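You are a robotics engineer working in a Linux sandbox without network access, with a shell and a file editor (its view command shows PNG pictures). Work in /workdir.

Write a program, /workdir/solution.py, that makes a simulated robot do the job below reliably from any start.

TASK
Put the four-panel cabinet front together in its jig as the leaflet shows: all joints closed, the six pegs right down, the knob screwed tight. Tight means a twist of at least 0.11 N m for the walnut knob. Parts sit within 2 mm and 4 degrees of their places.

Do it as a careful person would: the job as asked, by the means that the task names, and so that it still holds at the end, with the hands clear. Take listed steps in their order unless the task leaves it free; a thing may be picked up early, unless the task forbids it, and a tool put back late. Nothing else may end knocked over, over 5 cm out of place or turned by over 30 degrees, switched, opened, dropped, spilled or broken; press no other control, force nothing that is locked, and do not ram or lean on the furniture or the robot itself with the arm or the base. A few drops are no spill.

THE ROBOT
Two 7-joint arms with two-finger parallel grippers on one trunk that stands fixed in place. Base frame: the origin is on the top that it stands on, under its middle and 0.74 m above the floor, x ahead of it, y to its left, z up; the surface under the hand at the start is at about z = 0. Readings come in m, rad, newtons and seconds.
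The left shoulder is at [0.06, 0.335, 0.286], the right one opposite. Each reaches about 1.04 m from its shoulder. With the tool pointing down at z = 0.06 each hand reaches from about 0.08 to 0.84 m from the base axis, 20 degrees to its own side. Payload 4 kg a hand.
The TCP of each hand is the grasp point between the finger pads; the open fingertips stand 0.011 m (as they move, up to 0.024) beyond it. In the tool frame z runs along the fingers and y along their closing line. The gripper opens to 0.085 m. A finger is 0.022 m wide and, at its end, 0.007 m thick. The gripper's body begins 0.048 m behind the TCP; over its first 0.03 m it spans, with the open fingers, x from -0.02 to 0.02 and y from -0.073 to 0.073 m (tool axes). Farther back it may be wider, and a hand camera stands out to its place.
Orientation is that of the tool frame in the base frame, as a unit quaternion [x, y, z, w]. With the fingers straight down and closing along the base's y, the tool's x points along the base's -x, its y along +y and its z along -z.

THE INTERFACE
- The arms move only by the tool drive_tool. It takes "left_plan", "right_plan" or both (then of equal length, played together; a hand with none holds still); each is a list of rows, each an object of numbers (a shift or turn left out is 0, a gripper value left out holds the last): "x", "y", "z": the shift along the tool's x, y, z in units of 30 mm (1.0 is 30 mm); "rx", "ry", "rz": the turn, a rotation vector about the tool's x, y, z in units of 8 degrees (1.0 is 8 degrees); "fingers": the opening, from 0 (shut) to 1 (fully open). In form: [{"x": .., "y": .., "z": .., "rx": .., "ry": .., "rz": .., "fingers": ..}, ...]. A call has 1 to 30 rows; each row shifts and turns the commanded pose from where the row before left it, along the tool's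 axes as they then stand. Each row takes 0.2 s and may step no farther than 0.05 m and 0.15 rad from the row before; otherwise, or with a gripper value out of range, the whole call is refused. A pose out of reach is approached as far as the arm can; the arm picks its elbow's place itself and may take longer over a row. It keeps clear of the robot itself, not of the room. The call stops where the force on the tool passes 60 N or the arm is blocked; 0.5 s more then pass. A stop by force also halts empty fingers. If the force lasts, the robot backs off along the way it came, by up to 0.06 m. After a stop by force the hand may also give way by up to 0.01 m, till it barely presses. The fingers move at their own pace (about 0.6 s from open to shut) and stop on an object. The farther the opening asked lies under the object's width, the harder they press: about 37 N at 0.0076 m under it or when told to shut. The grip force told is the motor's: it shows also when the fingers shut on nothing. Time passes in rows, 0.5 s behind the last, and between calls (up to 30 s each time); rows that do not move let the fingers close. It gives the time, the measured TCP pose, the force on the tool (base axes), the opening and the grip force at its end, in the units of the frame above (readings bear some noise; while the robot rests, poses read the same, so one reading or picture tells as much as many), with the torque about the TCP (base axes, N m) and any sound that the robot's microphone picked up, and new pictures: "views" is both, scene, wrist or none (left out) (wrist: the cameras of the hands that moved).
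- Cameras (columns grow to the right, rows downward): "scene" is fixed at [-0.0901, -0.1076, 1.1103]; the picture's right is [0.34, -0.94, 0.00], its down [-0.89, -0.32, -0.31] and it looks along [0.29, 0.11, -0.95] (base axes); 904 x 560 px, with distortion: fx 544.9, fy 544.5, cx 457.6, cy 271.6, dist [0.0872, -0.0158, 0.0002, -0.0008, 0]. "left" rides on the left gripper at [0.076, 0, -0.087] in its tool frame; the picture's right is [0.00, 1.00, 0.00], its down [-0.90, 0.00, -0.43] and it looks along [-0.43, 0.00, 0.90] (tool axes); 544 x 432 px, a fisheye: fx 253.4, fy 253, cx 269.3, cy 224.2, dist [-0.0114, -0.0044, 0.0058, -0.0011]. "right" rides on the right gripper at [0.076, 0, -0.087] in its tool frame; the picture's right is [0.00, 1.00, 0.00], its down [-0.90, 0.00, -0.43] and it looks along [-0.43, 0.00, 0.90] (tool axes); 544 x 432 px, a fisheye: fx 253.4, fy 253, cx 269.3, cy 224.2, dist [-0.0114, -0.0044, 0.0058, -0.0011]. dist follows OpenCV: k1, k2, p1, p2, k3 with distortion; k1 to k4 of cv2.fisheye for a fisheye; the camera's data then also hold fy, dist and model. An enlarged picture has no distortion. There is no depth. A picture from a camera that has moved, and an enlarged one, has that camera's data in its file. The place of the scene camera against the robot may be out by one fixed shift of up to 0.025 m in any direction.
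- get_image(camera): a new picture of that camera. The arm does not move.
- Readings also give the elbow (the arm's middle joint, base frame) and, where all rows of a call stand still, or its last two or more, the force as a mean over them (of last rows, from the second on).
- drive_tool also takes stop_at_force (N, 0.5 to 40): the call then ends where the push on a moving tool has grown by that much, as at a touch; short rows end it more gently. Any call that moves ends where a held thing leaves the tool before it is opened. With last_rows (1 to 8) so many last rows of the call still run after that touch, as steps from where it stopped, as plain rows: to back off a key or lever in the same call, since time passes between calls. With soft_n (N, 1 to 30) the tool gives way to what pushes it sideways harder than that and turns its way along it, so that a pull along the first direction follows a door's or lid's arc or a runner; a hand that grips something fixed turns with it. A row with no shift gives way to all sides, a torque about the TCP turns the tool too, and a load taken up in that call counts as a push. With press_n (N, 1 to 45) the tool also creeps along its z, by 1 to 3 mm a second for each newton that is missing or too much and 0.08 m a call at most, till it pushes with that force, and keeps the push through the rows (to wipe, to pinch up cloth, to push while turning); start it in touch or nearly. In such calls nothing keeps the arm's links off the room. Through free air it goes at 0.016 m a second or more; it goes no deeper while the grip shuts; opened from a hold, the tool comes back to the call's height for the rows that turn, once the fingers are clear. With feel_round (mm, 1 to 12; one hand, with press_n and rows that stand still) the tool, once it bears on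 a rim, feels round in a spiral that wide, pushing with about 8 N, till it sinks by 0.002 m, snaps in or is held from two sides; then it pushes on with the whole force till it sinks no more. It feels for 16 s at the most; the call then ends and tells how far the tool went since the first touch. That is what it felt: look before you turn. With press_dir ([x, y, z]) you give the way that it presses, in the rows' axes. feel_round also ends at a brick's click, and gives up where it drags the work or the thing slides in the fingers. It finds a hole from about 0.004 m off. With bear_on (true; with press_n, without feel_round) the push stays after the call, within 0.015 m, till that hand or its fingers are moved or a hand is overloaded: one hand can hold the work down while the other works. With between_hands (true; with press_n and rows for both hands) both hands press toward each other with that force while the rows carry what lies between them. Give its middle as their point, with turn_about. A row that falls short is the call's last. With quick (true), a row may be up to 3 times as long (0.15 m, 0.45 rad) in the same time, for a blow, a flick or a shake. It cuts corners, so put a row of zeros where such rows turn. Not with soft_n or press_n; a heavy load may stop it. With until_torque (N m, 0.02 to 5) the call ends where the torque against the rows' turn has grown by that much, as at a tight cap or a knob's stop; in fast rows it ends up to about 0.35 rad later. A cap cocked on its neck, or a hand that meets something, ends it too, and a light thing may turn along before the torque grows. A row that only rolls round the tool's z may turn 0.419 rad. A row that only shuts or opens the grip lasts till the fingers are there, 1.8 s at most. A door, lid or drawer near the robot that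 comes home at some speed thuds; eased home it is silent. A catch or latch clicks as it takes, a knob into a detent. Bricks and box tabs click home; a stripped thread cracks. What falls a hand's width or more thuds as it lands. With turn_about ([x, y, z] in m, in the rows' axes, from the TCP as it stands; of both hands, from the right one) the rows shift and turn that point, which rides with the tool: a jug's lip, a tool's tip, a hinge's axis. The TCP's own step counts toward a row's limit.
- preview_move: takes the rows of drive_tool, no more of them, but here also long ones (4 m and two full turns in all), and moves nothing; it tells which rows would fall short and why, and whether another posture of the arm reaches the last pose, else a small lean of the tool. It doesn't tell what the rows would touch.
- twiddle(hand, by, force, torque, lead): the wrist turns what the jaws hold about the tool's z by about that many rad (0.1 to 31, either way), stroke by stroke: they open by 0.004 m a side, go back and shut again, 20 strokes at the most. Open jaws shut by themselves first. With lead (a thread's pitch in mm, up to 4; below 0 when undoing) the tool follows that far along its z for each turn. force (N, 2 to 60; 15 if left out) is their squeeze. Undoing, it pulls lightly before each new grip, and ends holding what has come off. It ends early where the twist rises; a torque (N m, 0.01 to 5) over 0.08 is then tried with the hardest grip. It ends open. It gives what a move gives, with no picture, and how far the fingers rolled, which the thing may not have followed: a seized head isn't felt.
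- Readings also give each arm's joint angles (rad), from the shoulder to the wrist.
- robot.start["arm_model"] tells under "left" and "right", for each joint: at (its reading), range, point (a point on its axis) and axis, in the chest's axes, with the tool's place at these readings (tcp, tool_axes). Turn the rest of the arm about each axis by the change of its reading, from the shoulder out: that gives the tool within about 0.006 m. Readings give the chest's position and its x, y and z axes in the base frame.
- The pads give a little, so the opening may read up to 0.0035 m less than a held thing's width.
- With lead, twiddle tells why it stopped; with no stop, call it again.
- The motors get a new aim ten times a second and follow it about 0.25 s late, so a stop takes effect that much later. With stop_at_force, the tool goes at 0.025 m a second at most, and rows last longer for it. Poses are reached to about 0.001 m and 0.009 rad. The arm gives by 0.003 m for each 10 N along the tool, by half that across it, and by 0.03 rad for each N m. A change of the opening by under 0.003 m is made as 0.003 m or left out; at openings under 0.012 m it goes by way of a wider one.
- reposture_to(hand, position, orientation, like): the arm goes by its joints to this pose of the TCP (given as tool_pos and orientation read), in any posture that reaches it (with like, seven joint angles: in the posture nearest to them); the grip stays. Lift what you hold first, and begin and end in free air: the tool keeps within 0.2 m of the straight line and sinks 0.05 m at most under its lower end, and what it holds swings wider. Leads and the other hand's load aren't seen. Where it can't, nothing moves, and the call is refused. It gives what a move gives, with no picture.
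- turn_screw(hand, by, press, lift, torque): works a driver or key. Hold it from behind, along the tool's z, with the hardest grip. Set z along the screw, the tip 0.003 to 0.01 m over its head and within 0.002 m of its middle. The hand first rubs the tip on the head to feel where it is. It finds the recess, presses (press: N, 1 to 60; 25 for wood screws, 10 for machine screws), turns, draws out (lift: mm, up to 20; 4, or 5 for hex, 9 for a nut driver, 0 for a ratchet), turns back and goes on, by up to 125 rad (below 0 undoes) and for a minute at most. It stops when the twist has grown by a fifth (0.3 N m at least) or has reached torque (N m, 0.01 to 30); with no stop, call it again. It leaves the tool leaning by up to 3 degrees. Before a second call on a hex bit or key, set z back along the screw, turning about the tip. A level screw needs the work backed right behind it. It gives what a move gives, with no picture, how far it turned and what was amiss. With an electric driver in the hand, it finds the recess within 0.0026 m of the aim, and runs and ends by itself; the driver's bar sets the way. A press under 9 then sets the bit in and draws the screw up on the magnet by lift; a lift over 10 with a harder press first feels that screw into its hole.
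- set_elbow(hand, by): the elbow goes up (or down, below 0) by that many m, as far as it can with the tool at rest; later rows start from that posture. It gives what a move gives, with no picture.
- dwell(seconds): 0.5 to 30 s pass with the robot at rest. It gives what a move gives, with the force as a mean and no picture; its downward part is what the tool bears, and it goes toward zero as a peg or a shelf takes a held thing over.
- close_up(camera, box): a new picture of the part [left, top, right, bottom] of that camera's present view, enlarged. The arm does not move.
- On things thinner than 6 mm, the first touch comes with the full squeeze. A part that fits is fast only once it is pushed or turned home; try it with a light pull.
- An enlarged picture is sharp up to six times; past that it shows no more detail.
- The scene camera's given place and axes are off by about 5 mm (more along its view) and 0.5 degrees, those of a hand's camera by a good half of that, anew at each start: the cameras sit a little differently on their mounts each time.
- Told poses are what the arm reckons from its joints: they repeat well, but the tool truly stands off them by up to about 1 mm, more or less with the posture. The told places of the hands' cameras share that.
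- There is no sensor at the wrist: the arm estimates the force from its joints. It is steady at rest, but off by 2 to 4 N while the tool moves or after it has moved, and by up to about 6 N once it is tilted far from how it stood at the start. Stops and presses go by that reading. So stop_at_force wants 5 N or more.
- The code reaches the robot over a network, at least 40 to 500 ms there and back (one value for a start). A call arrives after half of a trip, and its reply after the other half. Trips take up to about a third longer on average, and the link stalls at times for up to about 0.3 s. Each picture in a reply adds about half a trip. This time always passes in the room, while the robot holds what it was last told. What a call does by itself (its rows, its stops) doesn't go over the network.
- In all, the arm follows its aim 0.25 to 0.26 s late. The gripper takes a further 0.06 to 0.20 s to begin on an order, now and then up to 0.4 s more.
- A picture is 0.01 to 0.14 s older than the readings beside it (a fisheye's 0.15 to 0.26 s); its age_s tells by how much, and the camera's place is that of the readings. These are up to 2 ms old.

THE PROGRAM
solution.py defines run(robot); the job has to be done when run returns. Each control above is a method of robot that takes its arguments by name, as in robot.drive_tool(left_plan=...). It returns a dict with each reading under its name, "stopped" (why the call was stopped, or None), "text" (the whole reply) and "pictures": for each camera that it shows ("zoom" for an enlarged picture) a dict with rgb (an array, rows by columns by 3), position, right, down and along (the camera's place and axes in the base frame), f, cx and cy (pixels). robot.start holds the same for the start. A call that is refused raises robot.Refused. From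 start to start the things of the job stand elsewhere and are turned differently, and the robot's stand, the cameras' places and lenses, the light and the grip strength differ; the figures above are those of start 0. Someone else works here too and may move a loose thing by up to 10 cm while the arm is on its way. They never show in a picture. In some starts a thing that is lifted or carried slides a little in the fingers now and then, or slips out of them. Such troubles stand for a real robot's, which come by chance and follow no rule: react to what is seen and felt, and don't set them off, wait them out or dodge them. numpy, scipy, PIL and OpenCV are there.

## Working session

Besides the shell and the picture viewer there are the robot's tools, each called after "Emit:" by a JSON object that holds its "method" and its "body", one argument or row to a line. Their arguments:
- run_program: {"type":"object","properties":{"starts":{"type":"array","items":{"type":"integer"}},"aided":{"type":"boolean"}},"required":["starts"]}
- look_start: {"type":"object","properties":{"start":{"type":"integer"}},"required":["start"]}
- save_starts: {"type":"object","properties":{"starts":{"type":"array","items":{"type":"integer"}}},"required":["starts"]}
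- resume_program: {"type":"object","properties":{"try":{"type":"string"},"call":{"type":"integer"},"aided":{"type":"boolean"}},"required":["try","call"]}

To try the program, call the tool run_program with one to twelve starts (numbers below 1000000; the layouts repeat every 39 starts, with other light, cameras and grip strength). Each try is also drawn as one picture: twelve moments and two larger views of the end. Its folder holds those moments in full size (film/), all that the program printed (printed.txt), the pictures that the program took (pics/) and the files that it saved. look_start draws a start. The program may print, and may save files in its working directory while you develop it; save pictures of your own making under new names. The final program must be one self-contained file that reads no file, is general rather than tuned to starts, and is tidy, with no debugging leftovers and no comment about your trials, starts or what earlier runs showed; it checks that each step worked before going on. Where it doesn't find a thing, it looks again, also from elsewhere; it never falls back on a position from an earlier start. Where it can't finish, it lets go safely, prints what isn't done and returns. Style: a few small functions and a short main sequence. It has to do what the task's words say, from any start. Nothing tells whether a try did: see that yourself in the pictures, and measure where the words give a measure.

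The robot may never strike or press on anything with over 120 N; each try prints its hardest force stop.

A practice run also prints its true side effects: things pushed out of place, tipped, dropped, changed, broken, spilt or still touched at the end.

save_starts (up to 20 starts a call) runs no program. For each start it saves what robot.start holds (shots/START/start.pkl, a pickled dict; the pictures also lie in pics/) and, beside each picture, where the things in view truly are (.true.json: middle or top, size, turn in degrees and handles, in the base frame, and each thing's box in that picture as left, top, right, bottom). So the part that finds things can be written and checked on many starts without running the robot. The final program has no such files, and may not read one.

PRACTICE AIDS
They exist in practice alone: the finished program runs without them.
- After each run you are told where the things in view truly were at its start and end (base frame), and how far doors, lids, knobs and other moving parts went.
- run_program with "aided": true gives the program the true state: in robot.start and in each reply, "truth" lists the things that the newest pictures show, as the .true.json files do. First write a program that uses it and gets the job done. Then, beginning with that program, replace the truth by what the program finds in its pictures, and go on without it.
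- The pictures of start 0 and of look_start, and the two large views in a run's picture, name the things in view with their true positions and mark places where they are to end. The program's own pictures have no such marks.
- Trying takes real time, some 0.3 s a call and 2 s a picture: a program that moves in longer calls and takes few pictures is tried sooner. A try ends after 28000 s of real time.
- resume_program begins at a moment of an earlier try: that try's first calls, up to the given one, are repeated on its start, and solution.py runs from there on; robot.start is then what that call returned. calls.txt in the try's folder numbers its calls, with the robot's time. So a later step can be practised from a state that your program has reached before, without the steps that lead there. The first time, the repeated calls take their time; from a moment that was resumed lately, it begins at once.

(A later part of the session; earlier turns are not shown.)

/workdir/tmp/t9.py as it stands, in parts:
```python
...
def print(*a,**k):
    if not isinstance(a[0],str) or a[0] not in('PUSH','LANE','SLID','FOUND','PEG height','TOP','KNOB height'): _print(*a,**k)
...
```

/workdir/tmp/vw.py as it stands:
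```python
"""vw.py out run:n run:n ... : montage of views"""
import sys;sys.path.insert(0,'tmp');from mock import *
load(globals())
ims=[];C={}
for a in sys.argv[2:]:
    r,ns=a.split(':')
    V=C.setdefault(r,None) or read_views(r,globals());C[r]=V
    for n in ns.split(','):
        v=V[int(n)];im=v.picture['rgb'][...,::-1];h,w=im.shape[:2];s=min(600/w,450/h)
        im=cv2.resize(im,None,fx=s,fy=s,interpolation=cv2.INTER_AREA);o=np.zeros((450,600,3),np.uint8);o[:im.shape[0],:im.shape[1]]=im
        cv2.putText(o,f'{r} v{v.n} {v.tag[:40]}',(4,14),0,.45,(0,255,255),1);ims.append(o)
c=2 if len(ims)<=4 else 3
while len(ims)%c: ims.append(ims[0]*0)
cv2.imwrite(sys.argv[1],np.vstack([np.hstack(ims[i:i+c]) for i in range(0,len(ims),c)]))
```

Emit:
{"method": "run_program", "body": {
  "starts": [0,5,7,10,13,14,16,18,22,24,30,36],
  "aided": true
}}

```text
start 0: the program ran to its end; ended at 766 s after 362 calls; force stops 0; side effects: none; picture: runs/013_start0/film.png
truly, at the start (base frame, m): plain stile middle [0.487, 0.14, 0.01], turned -94.0 degrees; knob stile middle [0.589, 0.383, 0.014], turned -107.0 degrees; end rail middle [0.263, 0.485, 0.01], turned -107.0 degrees; double-grooved rail middle [0.178, 0.229, 0.01], turned 155.0 degrees; end rail middle [0.392, 0.544, 0.01], turned 0.0 degrees; muntin bar middle [0.409, -0.178, 0.01], turned -93.0 degrees; raised panel middle [0.346, -0.189, 0.01], turned -95.0 degrees; raised panel middle [0.178, -0.073, 0.01], turned -84.0 degrees; muntin bar middle [0.126, -0.21, 0.01], turned -138.0 degrees; raised panel middle [0.337, -0.306, 0.01], turned -103.0 degrees; raised panel middle [0.238, -0.32, 0.01], turned -123.0 degrees; draw peg middle [0.468, -0.175, 0.029], turned -93.0 degrees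; draw peg middle [0.467, -0.21, 0.029], turned -93.0 degrees; draw peg middle [0.465, -0.245, 0.029], turned -93.0 degrees; draw peg middle [0.463, -0.28, 0.029], turned -93.0 degrees; draw peg middle [0.462, -0.315, 0.029], turned -93.0 degrees
truly, at the end (base frame, m): plain stile middle [0.422, 0.052, 0.022], turned -90.0 degrees; knob stile middle [0.285, 0.052, 0.026], turned 90.0 degrees; end rail middle [0.353, -0.062, 0.022], turned 90.0 degrees; double-grooved rail middle [0.353, 0.053, 0.022], turned 90.0 degrees; end rail middle [0.353, 0.167, 0.022], turned -90.0 degrees; muntin bar middle [0.353, 0.11, 0.022], turned -90.0 degrees; raised panel middle [0.386, -0.004, 0.022], turned -90.0 degrees; raised panel middle [0.385, 0.11, 0.022], turned -90.0 degrees; muntin bar middle [0.354, -0.005, 0.022], turned 90.0 degrees; raised panel middle [0.321, 0.109, 0.022], turned -90.0 degrees; raised panel middle [0.321, -0.005, 0.022], turned -90.0 degrees; draw peg middle [0.416, -0.062, 0.035], turned -94.0 degrees; draw peg middle [0.467, -0.21, 0.029], turned -93.0 degrees; draw peg middle [0.465, -0.245, 0.029], turned -93.0 degrees; draw peg middle [0.463, -0.28, 0.029], turned -93.0 degrees; draw peg middle [0.462, -0.315, 0.029], turned -93.0 degrees

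start 5: the program ran to its end; ended at 642 s after 305 calls; force stops 0; side effects: none; picture: runs/013_start5/film.png
truly, at the start (base frame, m): plain stile middle [0.34, 0.223, 0.01], turned -1.0 degrees; knob stile middle [0.391, 0.281, 0.014], turned -2.0 degrees; end rail middle [0.305, 0.363, 0.01], turned -88.0 degrees; double-grooved rail middle [0.408, 0.445, 0.01], turned -89.0 degrees; end rail middle [0.163, 0.408, 0.01], turned 170.0 degrees; muntin bar middle [0.583, -0.471, 0.01], turned -163.0 degrees; raised panel middle [0.346, -0.252, 0.01], turned -83.0 degrees; raised panel middle [0.146, -0.143, 0.01], turned -67.0 degrees; muntin bar middle [0.459, -0.467, 0.01], turned -148.0 degrees; raised panel middle [0.327, -0.366, 0.01], turned -89.0 degrees; raised panel middle [0.22, -0.4, 0.01], turned -127.0 degrees; draw peg middle [0.467, -0.204, 0.029], turned -96.0 degrees; draw peg middle [0.463, -0.239, 0.029], turned -96.0 degrees; draw peg middle [0.459, -0.273, 0.029], turned -96.0 degrees; draw peg middle [0.456, -0.308, 0.029], turned -96.0 degrees; draw peg middle [0.452, -0.343, 0.029], turned -96.0 degrees
truly, at the end (base frame, m): plain stile middle [0.422, 0.002, 0.022], turned -90.0 degrees; knob stile middle [0.391, 0.281, 0.014], turned -2.0 degrees; end rail middle [0.354, 0.116, 0.022], turned -90.0 degrees; double-grooved rail middle [0.353, 0.003, 0.022], turned -90.0 degrees; end rail middle [0.353, -0.112, 0.022], turned 91.0 degrees; muntin bar middle [0.353, -0.055, 0.022], turned -90.0 degrees; raised panel middle [0.386, -0.055, 0.022], turned -90.0 degrees; raised panel middle [0.319, 0.06, 0.022], turned -90.0 degrees; muntin bar middle [0.354, 0.06, 0.022], turned -90.0 degrees; raised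 panel middle [0.386, 0.059, 0.022], turned 90.0 degrees; raised panel middle [0.318, -0.054, 0.022], turned -89.0 degrees; draw peg middle [0.467, -0.204, 0.029], turned -96.0 degrees; draw peg middle [0.463, -0.239, 0.029], turned -96.0 degrees; draw peg middle [0.459, -0.273, 0.029], turned -96.0 degrees; draw peg middle [0.456, -0.308, 0.029], turned -96.0 degrees; draw peg middle [0.452, -0.343, 0.029], turned -96.0 degrees

start 7: the program ran to its end; ended at 659 s after 357 calls; force stops 0; side effects: none; picture: runs/013_start7/film.png
truly, at the start (base frame, m): plain stile middle [0.391, 0.202, 0.01], turned -1.0 degrees; knob stile middle [0.411, 0.274, 0.014], turned -1.0 degrees; end rail middle [0.178, 0.466, 0.01], turned 103.0 degrees; double-grooved rail middle [0.576, 0.365, 0.01], turned 123.0 degrees; end rail middle [0.442, 0.411, 0.01], turned 178.0 degrees; muntin bar middle [0.12, -0.034, 0.01], turned -11.0 degrees; raised panel middle [0.404, -0.23, 0.01], turned -74.0 degrees; raised panel middle [0.166, -0.248, 0.01], turned -82.0 degrees; muntin bar middle [0.649, -0.345, 0.01], turned -144.0 degrees; raised panel middle [0.358, -0.362, 0.01], turned -100.0 degrees; raised panel middle [0.19, -0.374, 0.01], turned -113.0 degrees; draw peg middle [0.499, -0.116, 0.029], turned -96.0 degrees; draw peg middle [0.495, -0.151, 0.029], turned -96.0 degrees; draw peg middle [0.491, -0.186, 0.029], turned -96.0 degrees; draw peg middle [0.488, -0.221, 0.029], turned -96.0 degrees; draw peg middle [0.484, -0.256, 0.029], turned -96.0 degrees
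truly, at the end (base frame, m): plain stile middle [0.422, 0.001, 0.022], turned -90.0 degrees; knob stile middle [0.284, 0.002, 0.026], turned 90.0 degrees; end rail middle [0.353, -0.112, 0.022], turned 90.0 degrees; double-grooved rail middle [0.353, 0.002, 0.022], turned 90.0 degrees; end rail middle [0.353, 0.116, 0.022], turned -90.0 degrees; muntin bar middle [0.354, 0.058, 0.022], turned 90.0 degrees; raised panel middle [0.385, -0.055, 0.022], turned 90.0 degrees; raised panel middle [0.323, 0.059, 0.022], turned -90.0 degrees; muntin bar middle [0.354, -0.056, 0.022], turned -90.0 degrees; raised panel middle [0.386, 0.058, 0.022], turned -90.0 degrees; raised panel middle [0.322, -0.056, 0.022], turned -90.0 degrees; draw peg middle [0.416, -0.113, 0.035], turned -96.0 degrees; draw peg middle [0.496, -0.155, 0.029], turned -106.0 degrees; draw peg middle [0.492, -0.19, 0.029], turned -101.0 degrees; draw peg middle [0.488, -0.224, 0.029], turned -98.0 degrees; draw peg middle [0.484, -0.259, 0.029], turned -97.0 degrees

start 10: the program ran to its end; ended at 488 s after 229 calls; force stops 0; side effects: none; picture: runs/013_start10/film.png
truly, at the start (base frame, m): plain stile middle [0.372, 0.206, 0.01], turned -2.0 degrees; knob stile middle [0.374, 0.273, 0.014], turned -3.0 degrees; end rail middle [0.088, 0.186, 0.01], turned -176.0 degrees; double-grooved rail middle [0.214, 0.448, 0.01], turned -11.0 degrees; end rail middle [0.646, 0.379, 0.01], turned 118.0 degrees; muntin bar middle [0.183, -0.23, 0.01], turned -100.0 degrees; raised panel middle [0.389, -0.234, 0.01], turned -72.0 degrees; raised panel middle [0.278, -0.238, 0.01], turned -99.0 degrees; muntin bar middle [0.422, -0.352, 0.01], turned -89.0 degrees;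 raised panel middle [0.346, -0.355, 0.01], turned -91.0 degrees; raised panel middle [0.24, -0.366, 0.01], turned -102.0 degrees; draw peg middle [0.496, -0.165, 0.029], turned -97.0 degrees; draw peg middle [0.492, -0.2, 0.029], turned -97.0 degrees; draw peg middle [0.488, -0.234, 0.029], turned -97.0 degrees; draw peg middle [0.483, -0.269, 0.029], turned -97.0 degrees; draw peg middle [0.479, -0.304, 0.029], turned -97.0 degrees
truly, at the end (base frame, m): plain stile middle [0.422, 0.002, 0.022], turned -90.0 degrees; knob stile middle [0.374, 0.273, 0.014], turned -3.0 degrees; end rail middle [0.353, 0.116, 0.022], turned -90.0 degrees; double-grooved rail middle [0.353, -0.001, 0.022], turned -88.0 degrees; end rail middle [0.353, -0.112, 0.022], turned 90.0 degrees; muntin bar middle [0.183, -0.23, 0.01], turned -100.0 degrees; raised panel middle [0.255, -0.052, 0.022], turned 91.0 degrees; raised panel middle [0.278, -0.238, 0.01], turned -99.0 degrees; muntin bar middle [0.422, -0.352, 0.01], turned -89.0 degrees; raised panel middle [0.386, 0.057, 0.022], turned 90.0 degrees; raised panel middle [0.24, -0.366, 0.01], turned -102.0 degrees; draw peg middle [0.496, -0.165, 0.029], turned -97.0 degrees; draw peg middle [0.492, -0.2, 0.029], turned -97.0 degrees; draw peg middle [0.488, -0.234, 0.029], turned -97.0 degrees; draw peg middle [0.483, -0.269, 0.029], turned -97.0 degrees; draw peg middle [0.479, -0.304, 0.029], turned -97.0 degrees

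start 13: the program ran to its end; ended at 756 s after 386 calls; force stops 0; side effects: none; picture: runs/013_start13/film.png
truly, at the start (base frame, m): plain stile middle [0.372, 0.195, 0.01], turned 0.0 degrees; knob stile middle [0.343, 0.276, 0.014], turned -173.0 degrees; end rail middle [0.303, 0.342, 0.01], turned -90.0 degrees; double-grooved rail middle [0.458, 0.438, 0.01], turned 129.0 degrees; end rail middle [0.256, 0.501, 0.01], turned 18.0 degrees; muntin bar middle [0.413, -0.242, 0.01], turned -90.0 degrees; raised panel middle [0.342, -0.224, 0.01], turned -97.0 degrees; raised panel middle [0.196, -0.242, 0.01], turned -97.0 degrees; muntin bar middle [0.346, -0.527, 0.01], turned 144.0 degrees; raised panel middle [0.326, -0.364, 0.01], turned -89.0 degrees; raised panel middle [0.196, -0.357, 0.01], turned -102.0 degrees; draw peg middle [0.46, -0.227, 0.029], turned -86.0 degrees; draw peg middle [0.463, -0.262, 0.029], turned -86.0 degrees; draw peg middle [0.465, -0.297, 0.029], turned -86.0 degrees; draw peg middle [0.468, -0.332, 0.029], turned -86.0 degrees; draw peg middle [0.471, -0.367, 0.029], turned -86.0 degrees
truly, at the end (base frame, m): plain stile middle [0.422, 0.002, 0.022], turned -90.0 degrees; knob stile middle [0.285, 0.002, 0.026], turned 90.0 degrees; end rail middle [0.354, 0.116, 0.022], turned -90.0 degrees; double-grooved rail middle [0.353, 0.002, 0.022], turned 90.0 degrees; end rail middle [0.353, -0.112, 0.022], turned 90.0 degrees; muntin bar middle [0.353, -0.056, 0.022], turned -90.0 degrees; raised panel middle [0.386, 0.058, 0.022], turned -90.0 degrees; raised panel middle [0.322, 0.058, 0.022], turned -90.0 degrees; muntin bar middle [0.353, 0.059, 0.022], turned -90.0 degrees; raised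 panel middle [0.385, -0.056, 0.022], turned 90.0 degrees; raised panel middle [0.321, -0.056, 0.022], turned -90.0 degrees; draw peg middle [0.416, -0.112, 0.035], turned -56.0 degrees; draw peg middle [0.465, -0.262, 0.029], turned -87.0 degrees; draw peg middle [0.467, -0.297, 0.029], turned -87.0 degrees; draw peg middle [0.469, -0.332, 0.029], turned -87.0 degrees; draw peg middle [0.471, -0.367, 0.029], turned -87.0 degrees

start 14: the program ran to its end; ended at 789 s after 382 calls; force stops 0; side effects: none; picture: runs/013_start14/film.png
truly, at the start (base frame, m): plain stile middle [0.381, 0.228, 0.01], turned -9.0 degrees; knob stile middle [0.395, 0.307, 0.014], turned -4.0 degrees; end rail middle [0.586, 0.391, 0.01], turned -86.0 degrees; double-grooved rail middle [0.339, 0.503, 0.01], turned -116.0 degrees; end rail middle [0.188, 0.25, 0.01], turned 163.0 degrees; muntin bar middle [0.481, -0.467, 0.01], turned 86.0 degrees; raised panel middle [0.404, -0.231, 0.01], turned -84.0 degrees; raised panel middle [0.172, -0.134, 0.01], turned -85.0 degrees; muntin bar middle [0.17, -0.419, 0.01], turned 45.0 degrees; raised panel middle [0.326, -0.357, 0.01], turned -83.0 degrees; raised panel middle [0.179, -0.308, 0.01], turned -100.0 degrees; draw peg middle [0.481, -0.217, 0.029], turned -69.0 degrees; draw peg middle [0.494, -0.249, 0.029], turned -69.0 degrees; draw peg middle [0.507, -0.282, 0.029], turned -69.0 degrees; draw peg middle [0.519, -0.314, 0.029], turned -69.0 degrees; draw peg middle [0.532, -0.347, 0.029], turned -69.0 degrees
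truly, at the end (base frame, m): plain stile middle [0.422, 0.001, 0.022], turned -90.0 degrees; knob stile middle [0.285, 0.002, 0.026], turned 90.0 degrees; end rail middle [0.354, 0.116, 0.022], turned -90.0 degrees; double-grooved rail middle [0.353, 0.002, 0.022], turned -90.0 degrees; end rail middle [0.353, -0.113, 0.022], turned 90.0 degrees; muntin bar middle [0.354, 0.059, 0.022], turned -90.0 degrees; raised panel middle [0.386, 0.059, 0.022], turned -90.0 degrees; raised panel middle [0.386, -0.056, 0.022], turned -90.0 degrees; muntin bar middle [0.354, -0.055, 0.022], turned 90.0 degrees; raised panel middle [0.323, 0.059, 0.022], turned 90.0 degrees; raised panel middle [0.322, -0.056, 0.022], turned -90.0 degrees; draw peg middle [0.416, -0.113, 0.035], turned -56.0 degrees; draw peg middle [0.494, -0.249, 0.029], turned -69.0 degrees; draw peg middle [0.507, -0.282, 0.029], turned -69.0 degrees; draw peg middle [0.519, -0.314, 0.029], turned -69.0 degrees; draw peg middle [0.532, -0.347, 0.029], turned -69.0 degrees

start 16: the program ran to its end; ended at 1209 s after 495 calls; force stops 0; side effects: none; picture: runs/013_start16/film.png
truly, at the start (base frame, m): plain stile middle [0.374, 0.014, 0.01], turned -2.0 degrees; knob stile middle [0.372, 0.19, 0.014], turned -103.0 degrees; end rail middle [0.129, -0.061, 0.01], turned 126.0 degrees; double-grooved rail middle [0.607, 0.173, 0.01], turned 130.0 degrees; end rail middle [0.167, 0.2, 0.01], turned 103.0 degrees; muntin bar middle [0.22, -0.649, 0.01], turned -10.0 degrees; raised panel middle [0.331, -0.443, 0.01], turned -80.0 degrees; raised panel middle [0.173, -0.42, 0.01], turned -119.0 degrees; muntin bar middle [0.575, -0.489, 0.01], turned 55.0 degrees; raised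 panel middle [0.337, -0.563, 0.01], turned -90.0 degrees; raised panel middle [0.232, -0.548, 0.01], turned -90.0 degrees; draw peg middle [0.452, -0.443, 0.029], turned -102.0 degrees; draw peg middle [0.444, -0.477, 0.029], turned -102.0 degrees; draw peg middle [0.436, -0.511, 0.029], turned -102.0 degrees; draw peg middle [0.429, -0.545, 0.029], turned -102.0 degrees; draw peg middle [0.421, -0.58, 0.029], turned -102.0 degrees
truly, at the end (base frame, m): plain stile middle [0.422, -0.198, 0.022], turned -90.0 degrees; knob stile middle [0.285, -0.199, 0.026], turned 90.0 degrees; end rail middle [0.353, -0.084, 0.022], turned -90.0 degrees; double-grooved rail middle [0.353, -0.198, 0.022], turned 90.0 degrees; end rail middle [0.353, -0.312, 0.022], turned 90.0 degrees; muntin bar middle [0.353, -0.141, 0.022], turned 90.0 degrees; raised panel middle [0.321, -0.142, 0.022], turned 90.0 degrees; raised panel middle [0.321, -0.255, 0.022], turned -89.0 degrees; muntin bar middle [0.353, -0.255, 0.022], turned -89.0 degrees; raised panel middle [0.385, -0.254, 0.022], turned -90.0 degrees; raised panel middle [0.384, -0.141, 0.022], turned 90.0 degrees; draw peg middle [0.417, -0.312, 0.035], turned -101.0 degrees; draw peg middle [0.417, -0.198, 0.035], turned -56.0 degrees; draw peg middle [0.416, -0.084, 0.035], turned 169.0 degrees; draw peg middle [0.29, -0.085, 0.035], turned 11.0 degrees; draw peg middle [0.29, -0.199, 0.035], turned -34.0 degrees

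start 18: the program ran to its end; ended at 590 s after 273 calls; force stops 0; side effects: none; picture: runs/013_start18/film.png
truly, at the start (base frame, m): plain stile middle [0.373, 0.203, 0.01], turned 0.0 degrees; knob stile middle [0.295, 0.276, 0.014], turned -5.0 degrees; end rail middle [0.335, 0.384, 0.01], turned -65.0 degrees; double-grooved rail middle [0.553, 0.428, 0.01], turned -125.0 degrees; end rail middle [0.26, 0.508, 0.01], turned -111.0 degrees; muntin bar middle [0.4, -0.233, 0.01], turned -97.0 degrees; raised panel middle [0.332, -0.243, 0.01], turned -80.0 degrees; raised panel middle [0.152, -0.229, 0.01], turned -59.0 degrees; muntin bar middle [0.295, -0.5, 0.01], turned 119.0 degrees; raised panel middle [0.376, -0.366, 0.01], turned -102.0 degrees; raised panel middle [0.173, -0.359, 0.01], turned -84.0 degrees; draw peg middle [0.493, -0.185, 0.029], turned -96.0 degrees; draw peg middle [0.489, -0.22, 0.029], turned -96.0 degrees; draw peg middle [0.486, -0.255, 0.029], turned -96.0 degrees; draw peg middle [0.482, -0.29, 0.029], turned -96.0 degrees; draw peg middle [0.478, -0.324, 0.029], turned -96.0 degrees
truly, at the end (base frame, m): plain stile middle [0.422, 0.002, 0.022], turned -90.0 degrees; knob stile middle [0.295, 0.276, 0.014], turned -5.0 degrees; end rail middle [0.353, 0.116, 0.022], turned -90.0 degrees; double-grooved rail middle [0.353, 0.002, 0.022], turned -90.0 degrees; end rail middle [0.353, -0.112, 0.022], turned 90.0 degrees; muntin bar middle [0.354, 0.059, 0.022], turned -90.0 degrees; raised panel middle [0.386, 0.058, 0.022], turned -90.0 degrees; raised panel middle [0.32, 0.059, 0.022], turned 89.0 degrees; muntin bar middle [0.353, -0.055, 0.022], turned 92.0 degrees; raised panel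 middle [0.385, -0.055, 0.022], turned -90.0 degrees; raised panel middle [0.173, -0.359, 0.01], turned -84.0 degrees; draw peg middle [0.493, -0.185, 0.029], turned -96.0 degrees; draw peg middle [0.489, -0.22, 0.029], turned -96.0 degrees; draw peg middle [0.486, -0.255, 0.029], turned -96.0 degrees; draw peg middle [0.482, -0.29, 0.029], turned -96.0 degrees; draw peg middle [0.478, -0.324, 0.029], turned -96.0 degrees

start 22: the program ran to its end; ended at 845 s after 392 calls; force stops 0; side effects: none; picture: runs/013_start22/film.png
truly, at the start (base frame, m): plain stile middle [0.506, -0.213, 0.01], turned -88.0 degrees; knob stile middle [0.115, 0.063, 0.014], turned -83.0 degrees; end rail middle [0.308, 0.059, 0.01], turned -79.0 degrees; double-grooved rail middle [0.339, 0.237, 0.01], turned 0.0 degrees; end rail middle [0.234, 0.28, 0.01], turned -30.0 degrees; muntin bar middle [0.398, -0.425, 0.01], turned -95.0 degrees; raised panel middle [0.33, -0.423, 0.01], turned -94.0 degrees; raised panel middle [0.214, -0.447, 0.01], turned -111.0 degrees; muntin bar middle [0.47, -0.685, 0.01], turned -131.0 degrees; raised panel middle [0.39, -0.566, 0.01], turned -98.0 degrees; raised panel middle [0.284, -0.58, 0.01], turned -114.0 degrees; draw peg middle [0.472, -0.409, 0.029], turned -86.0 degrees; draw peg middle [0.475, -0.444, 0.029], turned -86.0 degrees; draw peg middle [0.477, -0.479, 0.029], turned -86.0 degrees; draw peg middle [0.48, -0.514, 0.029], turned -86.0 degrees; draw peg middle [0.483, -0.548, 0.029], turned -86.0 degrees
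truly, at the end (base frame, m): plain stile middle [0.422, -0.198, 0.022], turned -90.0 degrees; knob stile middle [0.285, -0.198, 0.026], turned 90.0 degrees; end rail middle [0.353, -0.084, 0.022], turned -90.0 degrees; double-grooved rail middle [0.353, -0.198, 0.022], turned -90.0 degrees; end rail middle [0.353, -0.312, 0.022], turned 90.0 degrees; muntin bar middle [0.353, -0.142, 0.022], turned 90.0 degrees; raised panel middle [0.321, -0.141, 0.022], turned 90.0 degrees; raised panel middle [0.321, -0.255, 0.022], turned 90.0 degrees; muntin bar middle [0.353, -0.255, 0.022], turned -90.0 degrees; raised panel middle [0.386, -0.141, 0.022], turned 90.0 degrees; raised panel middle [0.385, -0.255, 0.022], turned -90.0 degrees; draw peg middle [0.416, -0.312, 0.035], turned -89.0 degrees; draw peg middle [0.416, -0.198, 0.035], turned -34.0 degrees; draw peg middle [0.477, -0.479, 0.029], turned -85.0 degrees; draw peg middle [0.48, -0.514, 0.029], turned -85.0 degrees; draw peg middle [0.482, -0.549, 0.029], turned -85.0 degrees

start 24: the program ran to its end; ended at 932 s after 414 calls; force stops 0; side effects: none; picture: runs/013_start24/film.png
truly, at the start (base frame, m): plain stile middle [0.363, 0.199, 0.01], turned -1.0 degrees; knob stile middle [0.358, 0.274, 0.014], turned -4.0 degrees; end rail middle [0.56, 0.446, 0.01], turned 123.0 degrees; double-grooved rail middle [0.612, 0.262, 0.01], turned -100.0 degrees; end rail middle [0.173, 0.431, 0.01], turned -30.0 degrees; muntin bar middle [0.567, -0.376, 0.01], turned 112.0 degrees; raised panel middle [0.347, -0.244, 0.01], turned -77.0 degrees; raised panel middle [0.262, -0.244, 0.01], turned -81.0 degrees; muntin bar middle [0.103, -0.154, 0.01], turned 75.0 degrees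; raised panel middle [0.364, -0.37, 0.01], turned 17.0 degrees; raised panel middle [0.179, -0.344, 0.01], turned -91.0 degrees; draw peg middle [0.456, -0.208, 0.029], turned -90.0 degrees; draw peg middle [0.456, -0.243, 0.029], turned -90.0 degrees; draw peg middle [0.457, -0.278, 0.029], turned -90.0 degrees; draw peg middle [0.457, -0.313, 0.029], turned -90.0 degrees; draw peg middle [0.457, -0.348, 0.029], turned -90.0 degrees
truly, at the end (base frame, m): plain stile middle [0.422, 0.002, 0.022], turned -90.0 degrees; knob stile middle [0.285, 0.002, 0.026], turned 90.0 degrees; end rail middle [0.353, 0.116, 0.022], turned -90.0 degrees; double-grooved rail middle [0.353, 0.002, 0.022], turned -90.0 degrees; end rail middle [0.353, -0.112, 0.022], turned 90.0 degrees; muntin bar middle [0.354, 0.059, 0.022], turned -90.0 degrees; raised panel middle [0.385, -0.055, 0.022], turned -90.0 degrees; raised panel middle [0.323, 0.058, 0.022], turned 90.0 degrees; muntin bar middle [0.353, -0.055, 0.022], turned 90.0 degrees; raised panel middle [0.386, 0.059, 0.022], turned 90.0 degrees; raised panel middle [0.321, -0.055, 0.022], turned -90.0 degrees; draw peg middle [0.416, -0.112, 0.035], turned -90.0 degrees; draw peg middle [0.417, 0.002, 0.035], turned -60.0 degrees; draw peg middle [0.456, -0.278, 0.029], turned -90.0 degrees; draw peg middle [0.457, -0.313, 0.029], turned -90.0 degrees; draw peg middle [0.457, -0.348, 0.029], turned -90.0 degrees

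start 30: the program ran to its end; ended at 648 s after 277 calls; force stops 0; side effects: none; picture: runs/013_start30/film.png
truly, at the start (base frame, m): plain stile middle [0.415, 0.198, 0.01], turned 1.0 degrees; knob stile middle [0.35, 0.273, 0.014], turned 2.0 degrees; end rail middle [0.27, 0.348, 0.01], turned 76.0 degrees; double-grooved rail middle [0.652, 0.344, 0.01], turned -158.0 degrees; end rail middle [0.269, 0.503, 0.01], turned 151.0 degrees; muntin bar middle [0.214, -0.479, 0.01], turned 160.0 degrees; raised panel middle [0.345, -0.238, 0.01], turned -101.0 degrees; raised panel middle [0.256, -0.237, 0.01], turned -95.0 degrees; muntin bar middle [0.138, -0.101, 0.01], turned -24.0 degrees; raised panel middle [0.335, -0.372, 0.01], turned -91.0 degrees; raised panel middle [0.162, -0.37, 0.01], turned -97.0 degrees; draw peg middle [0.461, -0.242, 0.029], turned -101.0 degrees; draw peg middle [0.455, -0.276, 0.029], turned -101.0 degrees; draw peg middle [0.448, -0.31, 0.029], turned -101.0 degrees; draw peg middle [0.441, -0.345, 0.029], turned -101.0 degrees; draw peg middle [0.434, -0.379, 0.029], turned -101.0 degrees
truly, at the end (base frame, m): plain stile middle [0.422, 0.002, 0.022], turned -90.0 degrees; knob stile middle [0.35, 0.273, 0.014], turned 2.0 degrees; end rail middle [0.353, -0.112, 0.022], turned 91.0 degrees; double-grooved rail middle [0.353, 0.002, 0.022], turned 90.0 degrees; end rail middle [0.353, 0.116, 0.022], turned -90.0 degrees; muntin bar middle [0.352, 0.059, 0.022], turned -89.0 degrees; raised panel middle [0.386, 0.058, 0.022], turned -90.0 degrees; raised panel middle [0.256, -0.237, 0.01], turned -95.0 degrees; muntin bar middle [0.351, -0.055, 0.022], turned -91.0 degrees; raised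 panel middle [0.385, -0.055, 0.022], turned 91.0 degrees; raised panel middle [0.162, -0.37, 0.01], turned -97.0 degrees; draw peg middle [0.455, -0.276, 0.029], turned -101.0 degrees; draw peg middle [0.448, -0.31, 0.029], turned -101.0 degrees; draw peg middle [0.441, -0.345, 0.029], turned -101.0 degrees; draw peg middle [0.434, -0.379, 0.029], turned -101.0 degrees; draw peg middle [0.427, -0.413, 0.029], turned -101.0 degrees

start 36: the program ran to its end; ended at 517 s after 258 calls; force stops 0; side effects: none; picture: runs/013_start36/film.png
truly, at the start (base frame, m): plain stile middle [0.151, 0.227, 0.01], turned -1.0 degrees; knob stile middle [0.506, 0.097, 0.014], turned -85.0 degrees; end rail middle [0.198, 0.455, 0.01], turned 80.0 degrees; double-grooved rail middle [0.519, 0.421, 0.01], turned -175.0 degrees; end rail middle [0.381, 0.259, 0.01], turned 117.0 degrees; muntin bar middle [0.215, -0.441, 0.01], turned 172.0 degrees; raised panel middle [0.348, -0.253, 0.01], turned -95.0 degrees; raised panel middle [0.166, -0.168, 0.01], turned -64.0 degrees; muntin bar middle [0.454, -0.434, 0.01], turned -124.0 degrees; raised panel middle [0.354, -0.366, 0.01], turned -92.0 degrees; raised panel middle [0.152, -0.359, 0.01], turned -94.0 degrees; draw peg middle [0.505, -0.131, 0.029], turned -111.0 degrees; draw peg middle [0.492, -0.163, 0.029], turned -111.0 degrees; draw peg middle [0.479, -0.196, 0.029], turned -111.0 degrees; draw peg middle [0.466, -0.229, 0.029], turned -111.0 degrees; draw peg middle [0.454, -0.261, 0.029], turned -111.0 degrees
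truly, at the end (base frame, m): plain stile middle [0.422, 0.002, 0.022], turned -90.0 degrees; knob stile middle [0.506, 0.097, 0.014], turned -85.0 degrees; end rail middle [0.353, -0.113, 0.022], turned 90.0 degrees; double-grooved rail middle [0.353, 0.002, 0.022], turned 90.0 degrees; end rail middle [0.353, 0.116, 0.022], turned -90.0 degrees; muntin bar middle [0.354, -0.055, 0.022], turned -90.0 degrees; raised panel middle [0.386, 0.058, 0.022], turned -90.0 degrees; raised panel middle [0.323, 0.058, 0.022], turned -90.0 degrees; muntin bar middle [0.354, 0.059, 0.022], turned -90.0 degrees; raised panel middle [0.386, -0.056, 0.022], turned 90.0 degrees; raised panel middle [0.14, -0.321, 0.01], turned -81.0 degrees; draw peg middle [0.505, -0.131, 0.029], turned -111.0 degrees; draw peg middle [0.492, -0.163, 0.029], turned -111.0 degrees; draw peg middle [0.479, -0.196, 0.029], turned -111.0 degrees; draw peg middle [0.466, -0.229, 0.029], turned -111.0 degrees; draw peg middle [0.454, -0.261, 0.029], turned -111.0 degrees
```

```bash
cd /workdir; cat > tmp/tr.sh <<'E'
#!/bin/bash
# tr.sh run : troubles per start
for d in $(ls -d /workdir/runs/$1_start* | sort -V); do echo "== $(basename $d)"; awk '/^STEP/{s=$0} /trying again|^Not done|^The cab|Error/{if(s!=p)print " [" substr(s,6) "]"; p=s; print "    " substr($0,1,130)}' $d/printed.txt | uniq -c | sed 's/^ *1 //;s/^ *\([0-9]*\) /x\1/'; done
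E
chmod +x tmp/tr.sh; tmp/tr.sh 013
```

```text
== 013_start0
x[install call 184 clock 404.2 muntin 57]
xthe muntin caught on its way in; trying again
x[drive_peg call 304 clock 659.4]
xthe peg does not stand in its place; trying again
x3    the peg was not between the fingers; trying again
xNot done, because the peg was not between the fingers. Not fitted: knob, peg, peg, peg, peg, peg, peg.
== 013_start5
x[install call 206 clock 441.6 muntin -57]
xthe muntin caught on its way in; trying again
x[install call 258 clock 557.2 panel -57]
x4    the panel did not go home; trying again
xNot done, because the panel did not go home. Not fitted: knob stile, panel, knob, peg, peg, peg, peg, peg, peg.
== 013_start7
x[install call 204 clock 401.1 muntin -57]
xthe muntin caught on its way in; trying again
x[drive_peg call 304 clock 578.6]
xthe peg does not stand in its place; trying again
xthe peg was not between the fingers; trying again
xthe peg is not where it was thought to be; trying again
xthe peg was not between the fingers; trying again
xNot done, because the peg was not between the fingers. Not fitted: knob, peg, peg, peg, peg, peg, peg.
== 013_start10
x[install call 105 clock 219.5 end rail 114]
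xthe end rail was not between the fingers; trying again
x[install call 137 clock 297.7 end rail -114]
xthe end rail had to be pushed within reach; trying again
x[install call 189 clock 415.1 panel -57]
x4    the panel caught on its way in; trying again
xNot done, because the panel caught on its way in. Not fitted: knob stile, muntin, muntin, panel, panel, panel, knob, peg, peg, peg
== 013_start13
x[install call 82 clock 171.5 middle rail 0]
xthe middle rail slipped out of the fingers; trying again
x[install call 171 clock 349.8 panel -57]
xthe panel slipped out of the fingers; trying again
x[install call 230 clock 472.5 muntin -57]
xthe muntin or something else was in the way of the fingers; trying again
x[install call 260 clock 527.9 panel 57]
xthe panel slipped out of the fingers; trying again
x[drive_peg call 340 clock 678.1]
xthe peg does not stand in its place; trying again
xthe peg is not where it was thought to be; trying again
xthe peg was not between the fingers; trying again
xthe peg is not where it was thought to be; trying again
xNot done, because the peg is not where it was thought to be. Not fitted: knob, peg, peg, peg, peg, peg, peg.
== 013_start14
x[install call 187 clock 402.5 muntin 57]
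xthe muntin caught on its way in; trying again
x[install call 217 clock 471.7 muntin -57]
x2    the muntin caught on its way in; trying again
x[drive_peg call 324 clock 689.0]
xthe peg does not stand in its place; trying again
x3    the peg was not between the fingers; trying again
xNot done, because the peg was not between the fingers. Not fitted: knob, peg, peg, peg, peg, peg, peg.
== 013_start16
x[install call 160 clock 328.4 panel -57]
xthe panel did not go home; trying again
x[install call 217 clock 448.5 muntin -57]
xthe muntin did not go home; trying again
x[install call 276 clock 585.9 panel -57]
xthe right arm cannot change its posture: it found no way there; nothing moved; trying again
x[drive_peg call 374 clock 798.9]
xthe fallen peg slipped out of the fingers; trying again
x[close_up_joints call 489 clock 1199.1 knob stile 0]
xThe cabinet front is together.
== 013_start18
x[install call 205 clock 438.8 muntin -57]
xthe muntin caught on its way in; trying again
xthe muntin is not where it was thought to be; trying again
x[install call 264 clock 570.4 panel -57]
xthe panel was not between the fingers; trying again
== 013_start22
x[install call 157 clock 339.7 panel -57]
xthe panel caught on its way in; trying again
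x[install call 192 clock 428.6 muntin 57]
xthe muntin did not go home; trying again
x[drive_peg call 335 clock 749.8]
xthe peg does not stand in its place; trying again
x3    the peg was not between the fingers; trying again
xNot done, because the peg was not between the fingers. Not fitted: knob, peg, peg, peg, peg, peg.
== 013_start24
x[install call 208 clock 471.8 muntin -57]
x3    the muntin caught on its way in; trying again
x[install call 274 clock 622.2 panel -57]
xthe right arm was stopped on its way: stopped in row 6 (right hand): the held thing left the tool; the commanded pose is now the m
xthe panel is not where it was thought to be; trying again
x[drive_peg call 357 clock 824.9]
xthe peg does not stand in its place; trying again
x3    the peg was not between the fingers; trying again
xNot done, because the peg was not between the fingers. Not fitted: knob, peg, peg, peg, peg, peg.
== 013_start30
x[install call 119 clock 295.0 end rail -114]
xthe end rail was not between the fingers; trying again
x[install call 172 clock 419.9 panel -57]
xthe panel slipped out of the fingers; trying again
x[install call 230 clock 555.2 muntin -57]
x4    the muntin did not go home; trying again
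xNot done, because the muntin did not go home. Not fitted: knob stile, muntin, panel, panel, knob, peg, peg, peg, peg, peg, peg.
== 013_start36
x[install call 250 clock 493.5 panel -57]
xthe panel had to be pushed within reach; trying again
x3    no hand can get at the panel; trying again
xNot done, because no hand can get at the panel. Not fitted: knob stile, panel, knob, peg, peg, peg, peg, peg, peg.
```

```bash
cd /workdir && cat > tmp/lg.sh <<'E'
#!/bin/bash
# lg.sh run_start fromcall tocall [width]
awk -v a=$2 -v b=$3 '/^ +[0-9]+ +[0-9.]+ [lr] /{c=$1} c>=a&&c<=b&&NF' /workdir/runs/$1/printed.txt | sed -E 's/ +/ /g; s/\[ /[/g; s/ \]/]/g; s/ dq [-0-9.]+//; s/stopped in row ([0-9]+) \([a-z]+ hand\): the/STOP\1/; s/(VIEW [0-9]+) call [0-9]+ look\/([a-z_]+).*/\1 \2/' | cut -c1-${4:-170}
E
chmod +x tmp/lg.sh; tmp/lg.sh 013_start0 304 335; grep -hE "^TOP|^PEG|^FOUND|^KNOB" runs/013_start{16,22,24}/printed.txt | cut -c1-32 | tr '\n' ';'
```

```text
 305 666.2 l move park n26 to [380. 560. 400.] err [-5.5 1.8 -1.9] [-8. -5. 4.] w 85.3 F [-0.6 -2.7 -1.5] 
 306 669.1 r move travel n 9 to [466.9 -174.8 158.9] err [0.09 0.51 2.35] [-3. 3. 4.] w 85.3 F [-0.6 0.2 1.1] 
 VIEW 60 check_place
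 MEASURE v60 peg True moved [0.67 -0.92] 0.0 jig [155.85 -228.14] 88.0 | draw peg off [-0.42 -0.74] -179.0 z [0.008, 0.05] tilt 0
 308 671.4 r come_down take n 2 to [467.6 -175.7 84.9] err [0.22 0.64 2.55] [-3. 5. 4.] w 18.0 F [0.9 -0.2 0.3] 
 309 673.4 r feel come_down n 6 to [467.6 -175.7 58.9] err [-0.08 0.84 2.55] [-3. 5. 4.] w 18.0 F [0.5 -0.5 0.5] 
 310 674.9 r take bring n 1 to [467.6 -175.7 58.9] err [0.12 0.94 2.85] [-3. 5. 4.] w 8.1 F [0.5 -0.4 0.7] 
 311 676.9 r go bring n 5 to [467.6 -175.7 158.9] err [0.22 0.44 3.25] [-3. 5. 4.] w 8.1 F [-1.1 0.2 -2.5] 
 312 678.4 r move travel n 3 to [417.3 -61.6 164.9] err [0.37 0.5 3.85] [1. -4. 7.] w 8.1 F [0.5 -1.4 -0.4] 
 VIEW 61 bring_over
FOUND [-0.7 -1.15 0.]
 314 680.5 r go lower_ont n 3 to [416.6 -62.7 90.9] err [-0.83 0.75 2.65] [1. 2. 5.] w 8.1 F [-1.8 0.3 -0.2] 
 315 685.2 r feel lower_ont n19 to [416.6 -62.7 63.9] err [0.07 0.55 3.85] [1. 2. 5.] w 8.1 F [-0.9 0.8 -1.3] 
PEG height 2.854850952868688
 316 687.6 r let_go set_peg n 4 to [416.6 -62.7 163.9] err [-0.13 -0.05 3.95] [3. -3. 7.] w 85.3 F [-0.3 -0.5 0.] 
 317 688.9 r move travel n 1 to [416.6 -62.7 197.6] err [0.17 0.45 3.57] [5. -3. 7.] w 85.3 F [0.4 -0.9 0.1] 
 VIEW 62 press_down
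 319 691.2 r come_down press_dow n 2 to [416.6 -62.7 123.6] err [0.07 0.25 3.27] [0. -0. 5.] w 0.0 F [0.7 -1.4 0.] 
 320 693.3 r feel come_down n 6 to [416.6 -62.7 97.6] err [-0.13 0.35 3.57] [0. -0. 5.] w 0.0 F [-1.2 -0.1 -0.4] 
 321 697.5 r feel press_dow n17 to [416.6 -62.7 65.6] err [2.87 2.65 13.67] [6. -9. 5.] w 0.0 F [-0.7 -2.6 19.9] 
TOP peg -0.3281732002719622
 322 699.7 r let_go press_dow n 4 to [416.6 -62.7 165.6] err [-0.23 0.55 3.37] [5. 3. -2.] w 85.3 F [-1.5 -2.2 -1.5] 
the peg does not stand in its place; trying again
 323 701.4 r move travel n 4 to [350.6 -100.8 267.] err [-0.44 0.35 3.5] [6. 2. -2.] w 85.3 F [0.5 -1.5 -0.9] 
 VIEW 63 look_at
 325 705.2 r move travel n 6 to [388.8 -264. 173.] err [1.3 -0.2 3.4] [4. 6. 4.] w 85.3 F [0.2 -0.9 -0.7] 
 VIEW 64 look_at
 MEASURE v64 peg True moved [-2.65 1.39] 0.0 jig [147.57 -402.45] 88.0 | draw peg off [-2.71 -35.05] -179.0 z [0.008, 0.05] tilt 0
 MEASURE v64 peg True moved [-2.16 1.28] 0.0 jig [149.28 -367.59] 88.0 | draw peg off [-0.99 -0.19] -179.0 z [0.008, 0.05] tilt 0
 MEASURE v64 peg True moved [-1.96 1.27] 0.0 jig [150.7 -332.62] 88.0 | draw peg off [-0.57 -0.22] -179.0 z [0.008, 0.05] tilt 0
 MEASURE v64 peg True moved [-1.43 2.05] 0.0 jig [152.45 -296.86] 88.0 | draw peg off [-0.82 0.54] -179.0 z [0.008, 0.05] tilt 0
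 MEASURE v64 peg True moved [-1.03 2.04] 0.0 jig [154.07 -261.9] 88.0 | draw peg off [-1.2 0.51] -179.0 z [0.008, 0.05] tilt 0
 MEASURE v64 peg True moved [-0.65 -7.18] 0.0 jig [155.67 -236.14] 88.0 | draw peg off [0.4 26.27] -179.0 z [0.008, 0.05] tilt 0
 327 708.3 r move travel n 4 to [467.4 -183.7 158.9] err [1. 1.23 2.95] [-2. 2. 3.] w 85.3 F [-0.2 -1.2 0.] 
 VIEW 65 check_place
 MEASURE v65 peg True moved [8.05 6.92] 0.0 jig [163.72 -229.21] 88.0 | draw peg off [8.45 33.19] -179.0 z [0.008, 0.05] tilt 0
 329 710.7 r come_down take n 2 to [475.4 -176.8 84.9] err [0.35 0.41 3.45] [-2. 4. 3.] w 18.3 F [-0.4 -1.6 -0.6] 
 330 712.8 r feel come_down n 6 to [475.4 -176.8 58.9] err [0.45 0.71 3.65] [-2. 6. 3.] w 18.3 F [0.8 0.4 1.1] 
 331 714.0 r take bring n 1 to [475.4 -176.8 58.9] err [0.45 0.71 3.75] [-2. 4. 3.] w 0.0 F [0.7 0.5 1.1] 
 332 716.6 r let_go clear_han n 4 to [475.4 -176.8 158.9] err [0.05 0.71 3.45] [2. -2. 1.] w 85.3 F [0.3 0.3 -0.6] 
the peg was not between the fingers; trying again
 333 718.7 r move travel n 5 to [409.5 -214.9 261.] err [0.14 0.21 3.5] [4. 1. 5.] w 85.3 F [-0.1 -1.5 -2.1] 
 VIEW 66 look_at
 335 722.1 r move travel n 4 to [388.8 -264. 173.] err [0.8 -0.1 3.9] [-0. -0. -4.] w 85.3 F [0.1 0. -0.1] 
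 VIEW 67 look_at
 MEASURE v67 peg True moved [-3.05 1.41] 0.0 jig [147.17 -402.44] 88.0 | draw peg off [-3.11 -35.04] -179.0 z [0.008, 0.05] tilt 0
 MEASURE v67 peg True moved [-2.66 1.29] 0.0 jig [148.78 -367.58] 88.0 | draw peg off [-1.49 -0.17] -179.0 z [0.008, 0.05] tilt 0
 MEASURE v67 peg True moved [-2.16 1.28] 0.0 jig [150.5 -332.61] 88.0 | draw peg off [-0.77 -0.21] -179.0 z [0.008, 0.05] tilt 0
 MEASURE v67 peg True moved [-1.63 2.06] 0.0 jig [152.25 -296.85] 88.0 | draw peg off [-1.02 0.55] -179.0 z [0.008, 0.05] tilt 0
 MEASURE v67 peg True moved [-1.03 2.04] 0.0 jig [154.07 -261.9] 88.0 | draw peg off [-1.2 0.51] -179.0 z [0.008, 0.05] tilt 0
 MEASURE v67 peg True moved [-0.55 -7.19] 0.0 jig [155.77 -236.14] 88.0 | draw peg off [0.5 26.26] -179.0 z [0.008, 0.05] tilt 0
FOUND [-1.15  0.5   0.  ];PEG height 0.5548509528686907;TOP peg 0.37182679972804067;FOUND [-1.3  -0.55  0.  ];PEG height 0.35485095286868784;TOP peg 0.17182679972803783;FOUND [-0.7  -0.85  0.  ];PEG height -0.7317772677491448;TOP peg 0.4718267997280492;FOUND [1.85 0.2  0.  ];PEG height 0.35485095286868784;TOP peg 0.37182679972804067;FOUND [1.25 0.65 0.  ];PEG height 2.2548509528686935;TOP peg 0.17182679972803783;FOUND [-1.15 -0.1   0.  ];PEG height 10.091081311339778;PEG height -2.1089186886602107;TOP peg -2.3988695245641907;FOUND [-0.54 -0.92 -0.  ];KNOB height 5.694978124485758;KNOB height 2.4949781244857547 ;KNOB height 0.9949781244857547 ;KNOB height -0.00502187551424526;TOP knob -0.6287704702741195;FOUND [-1.  -0.1  0. ];PEG height 3.7548509528686935;TOP peg 0.17182679972803783;FOUND [-0.7 -0.1  0. ];PEG height -0.5451490471313036;TOP peg -0.4281732002719565;FOUND [-0.55  0.65  0.  ];PEG height 2.7548509528686935;TOP peg 0.0718267997280293;FOUND [-1.3  0.2  0. ];PEG height -0.4451490471313093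;TOP peg -0.3281732002719622;
```

```bash
cd /workdir && python3 tmp/vw.py tmp/a.jpg 013_start0:60,64,65,62; python3 - <<'E'
import cv2
i=cv2.imread('/workdir/runs/013_start16/film.png');print(i.shape);h=i.shape[0]
cv2.imwrite('/workdir/tmp/b.jpg',i[int(h*.55):])
E
```

```text
(1000, 1280, 3)
```

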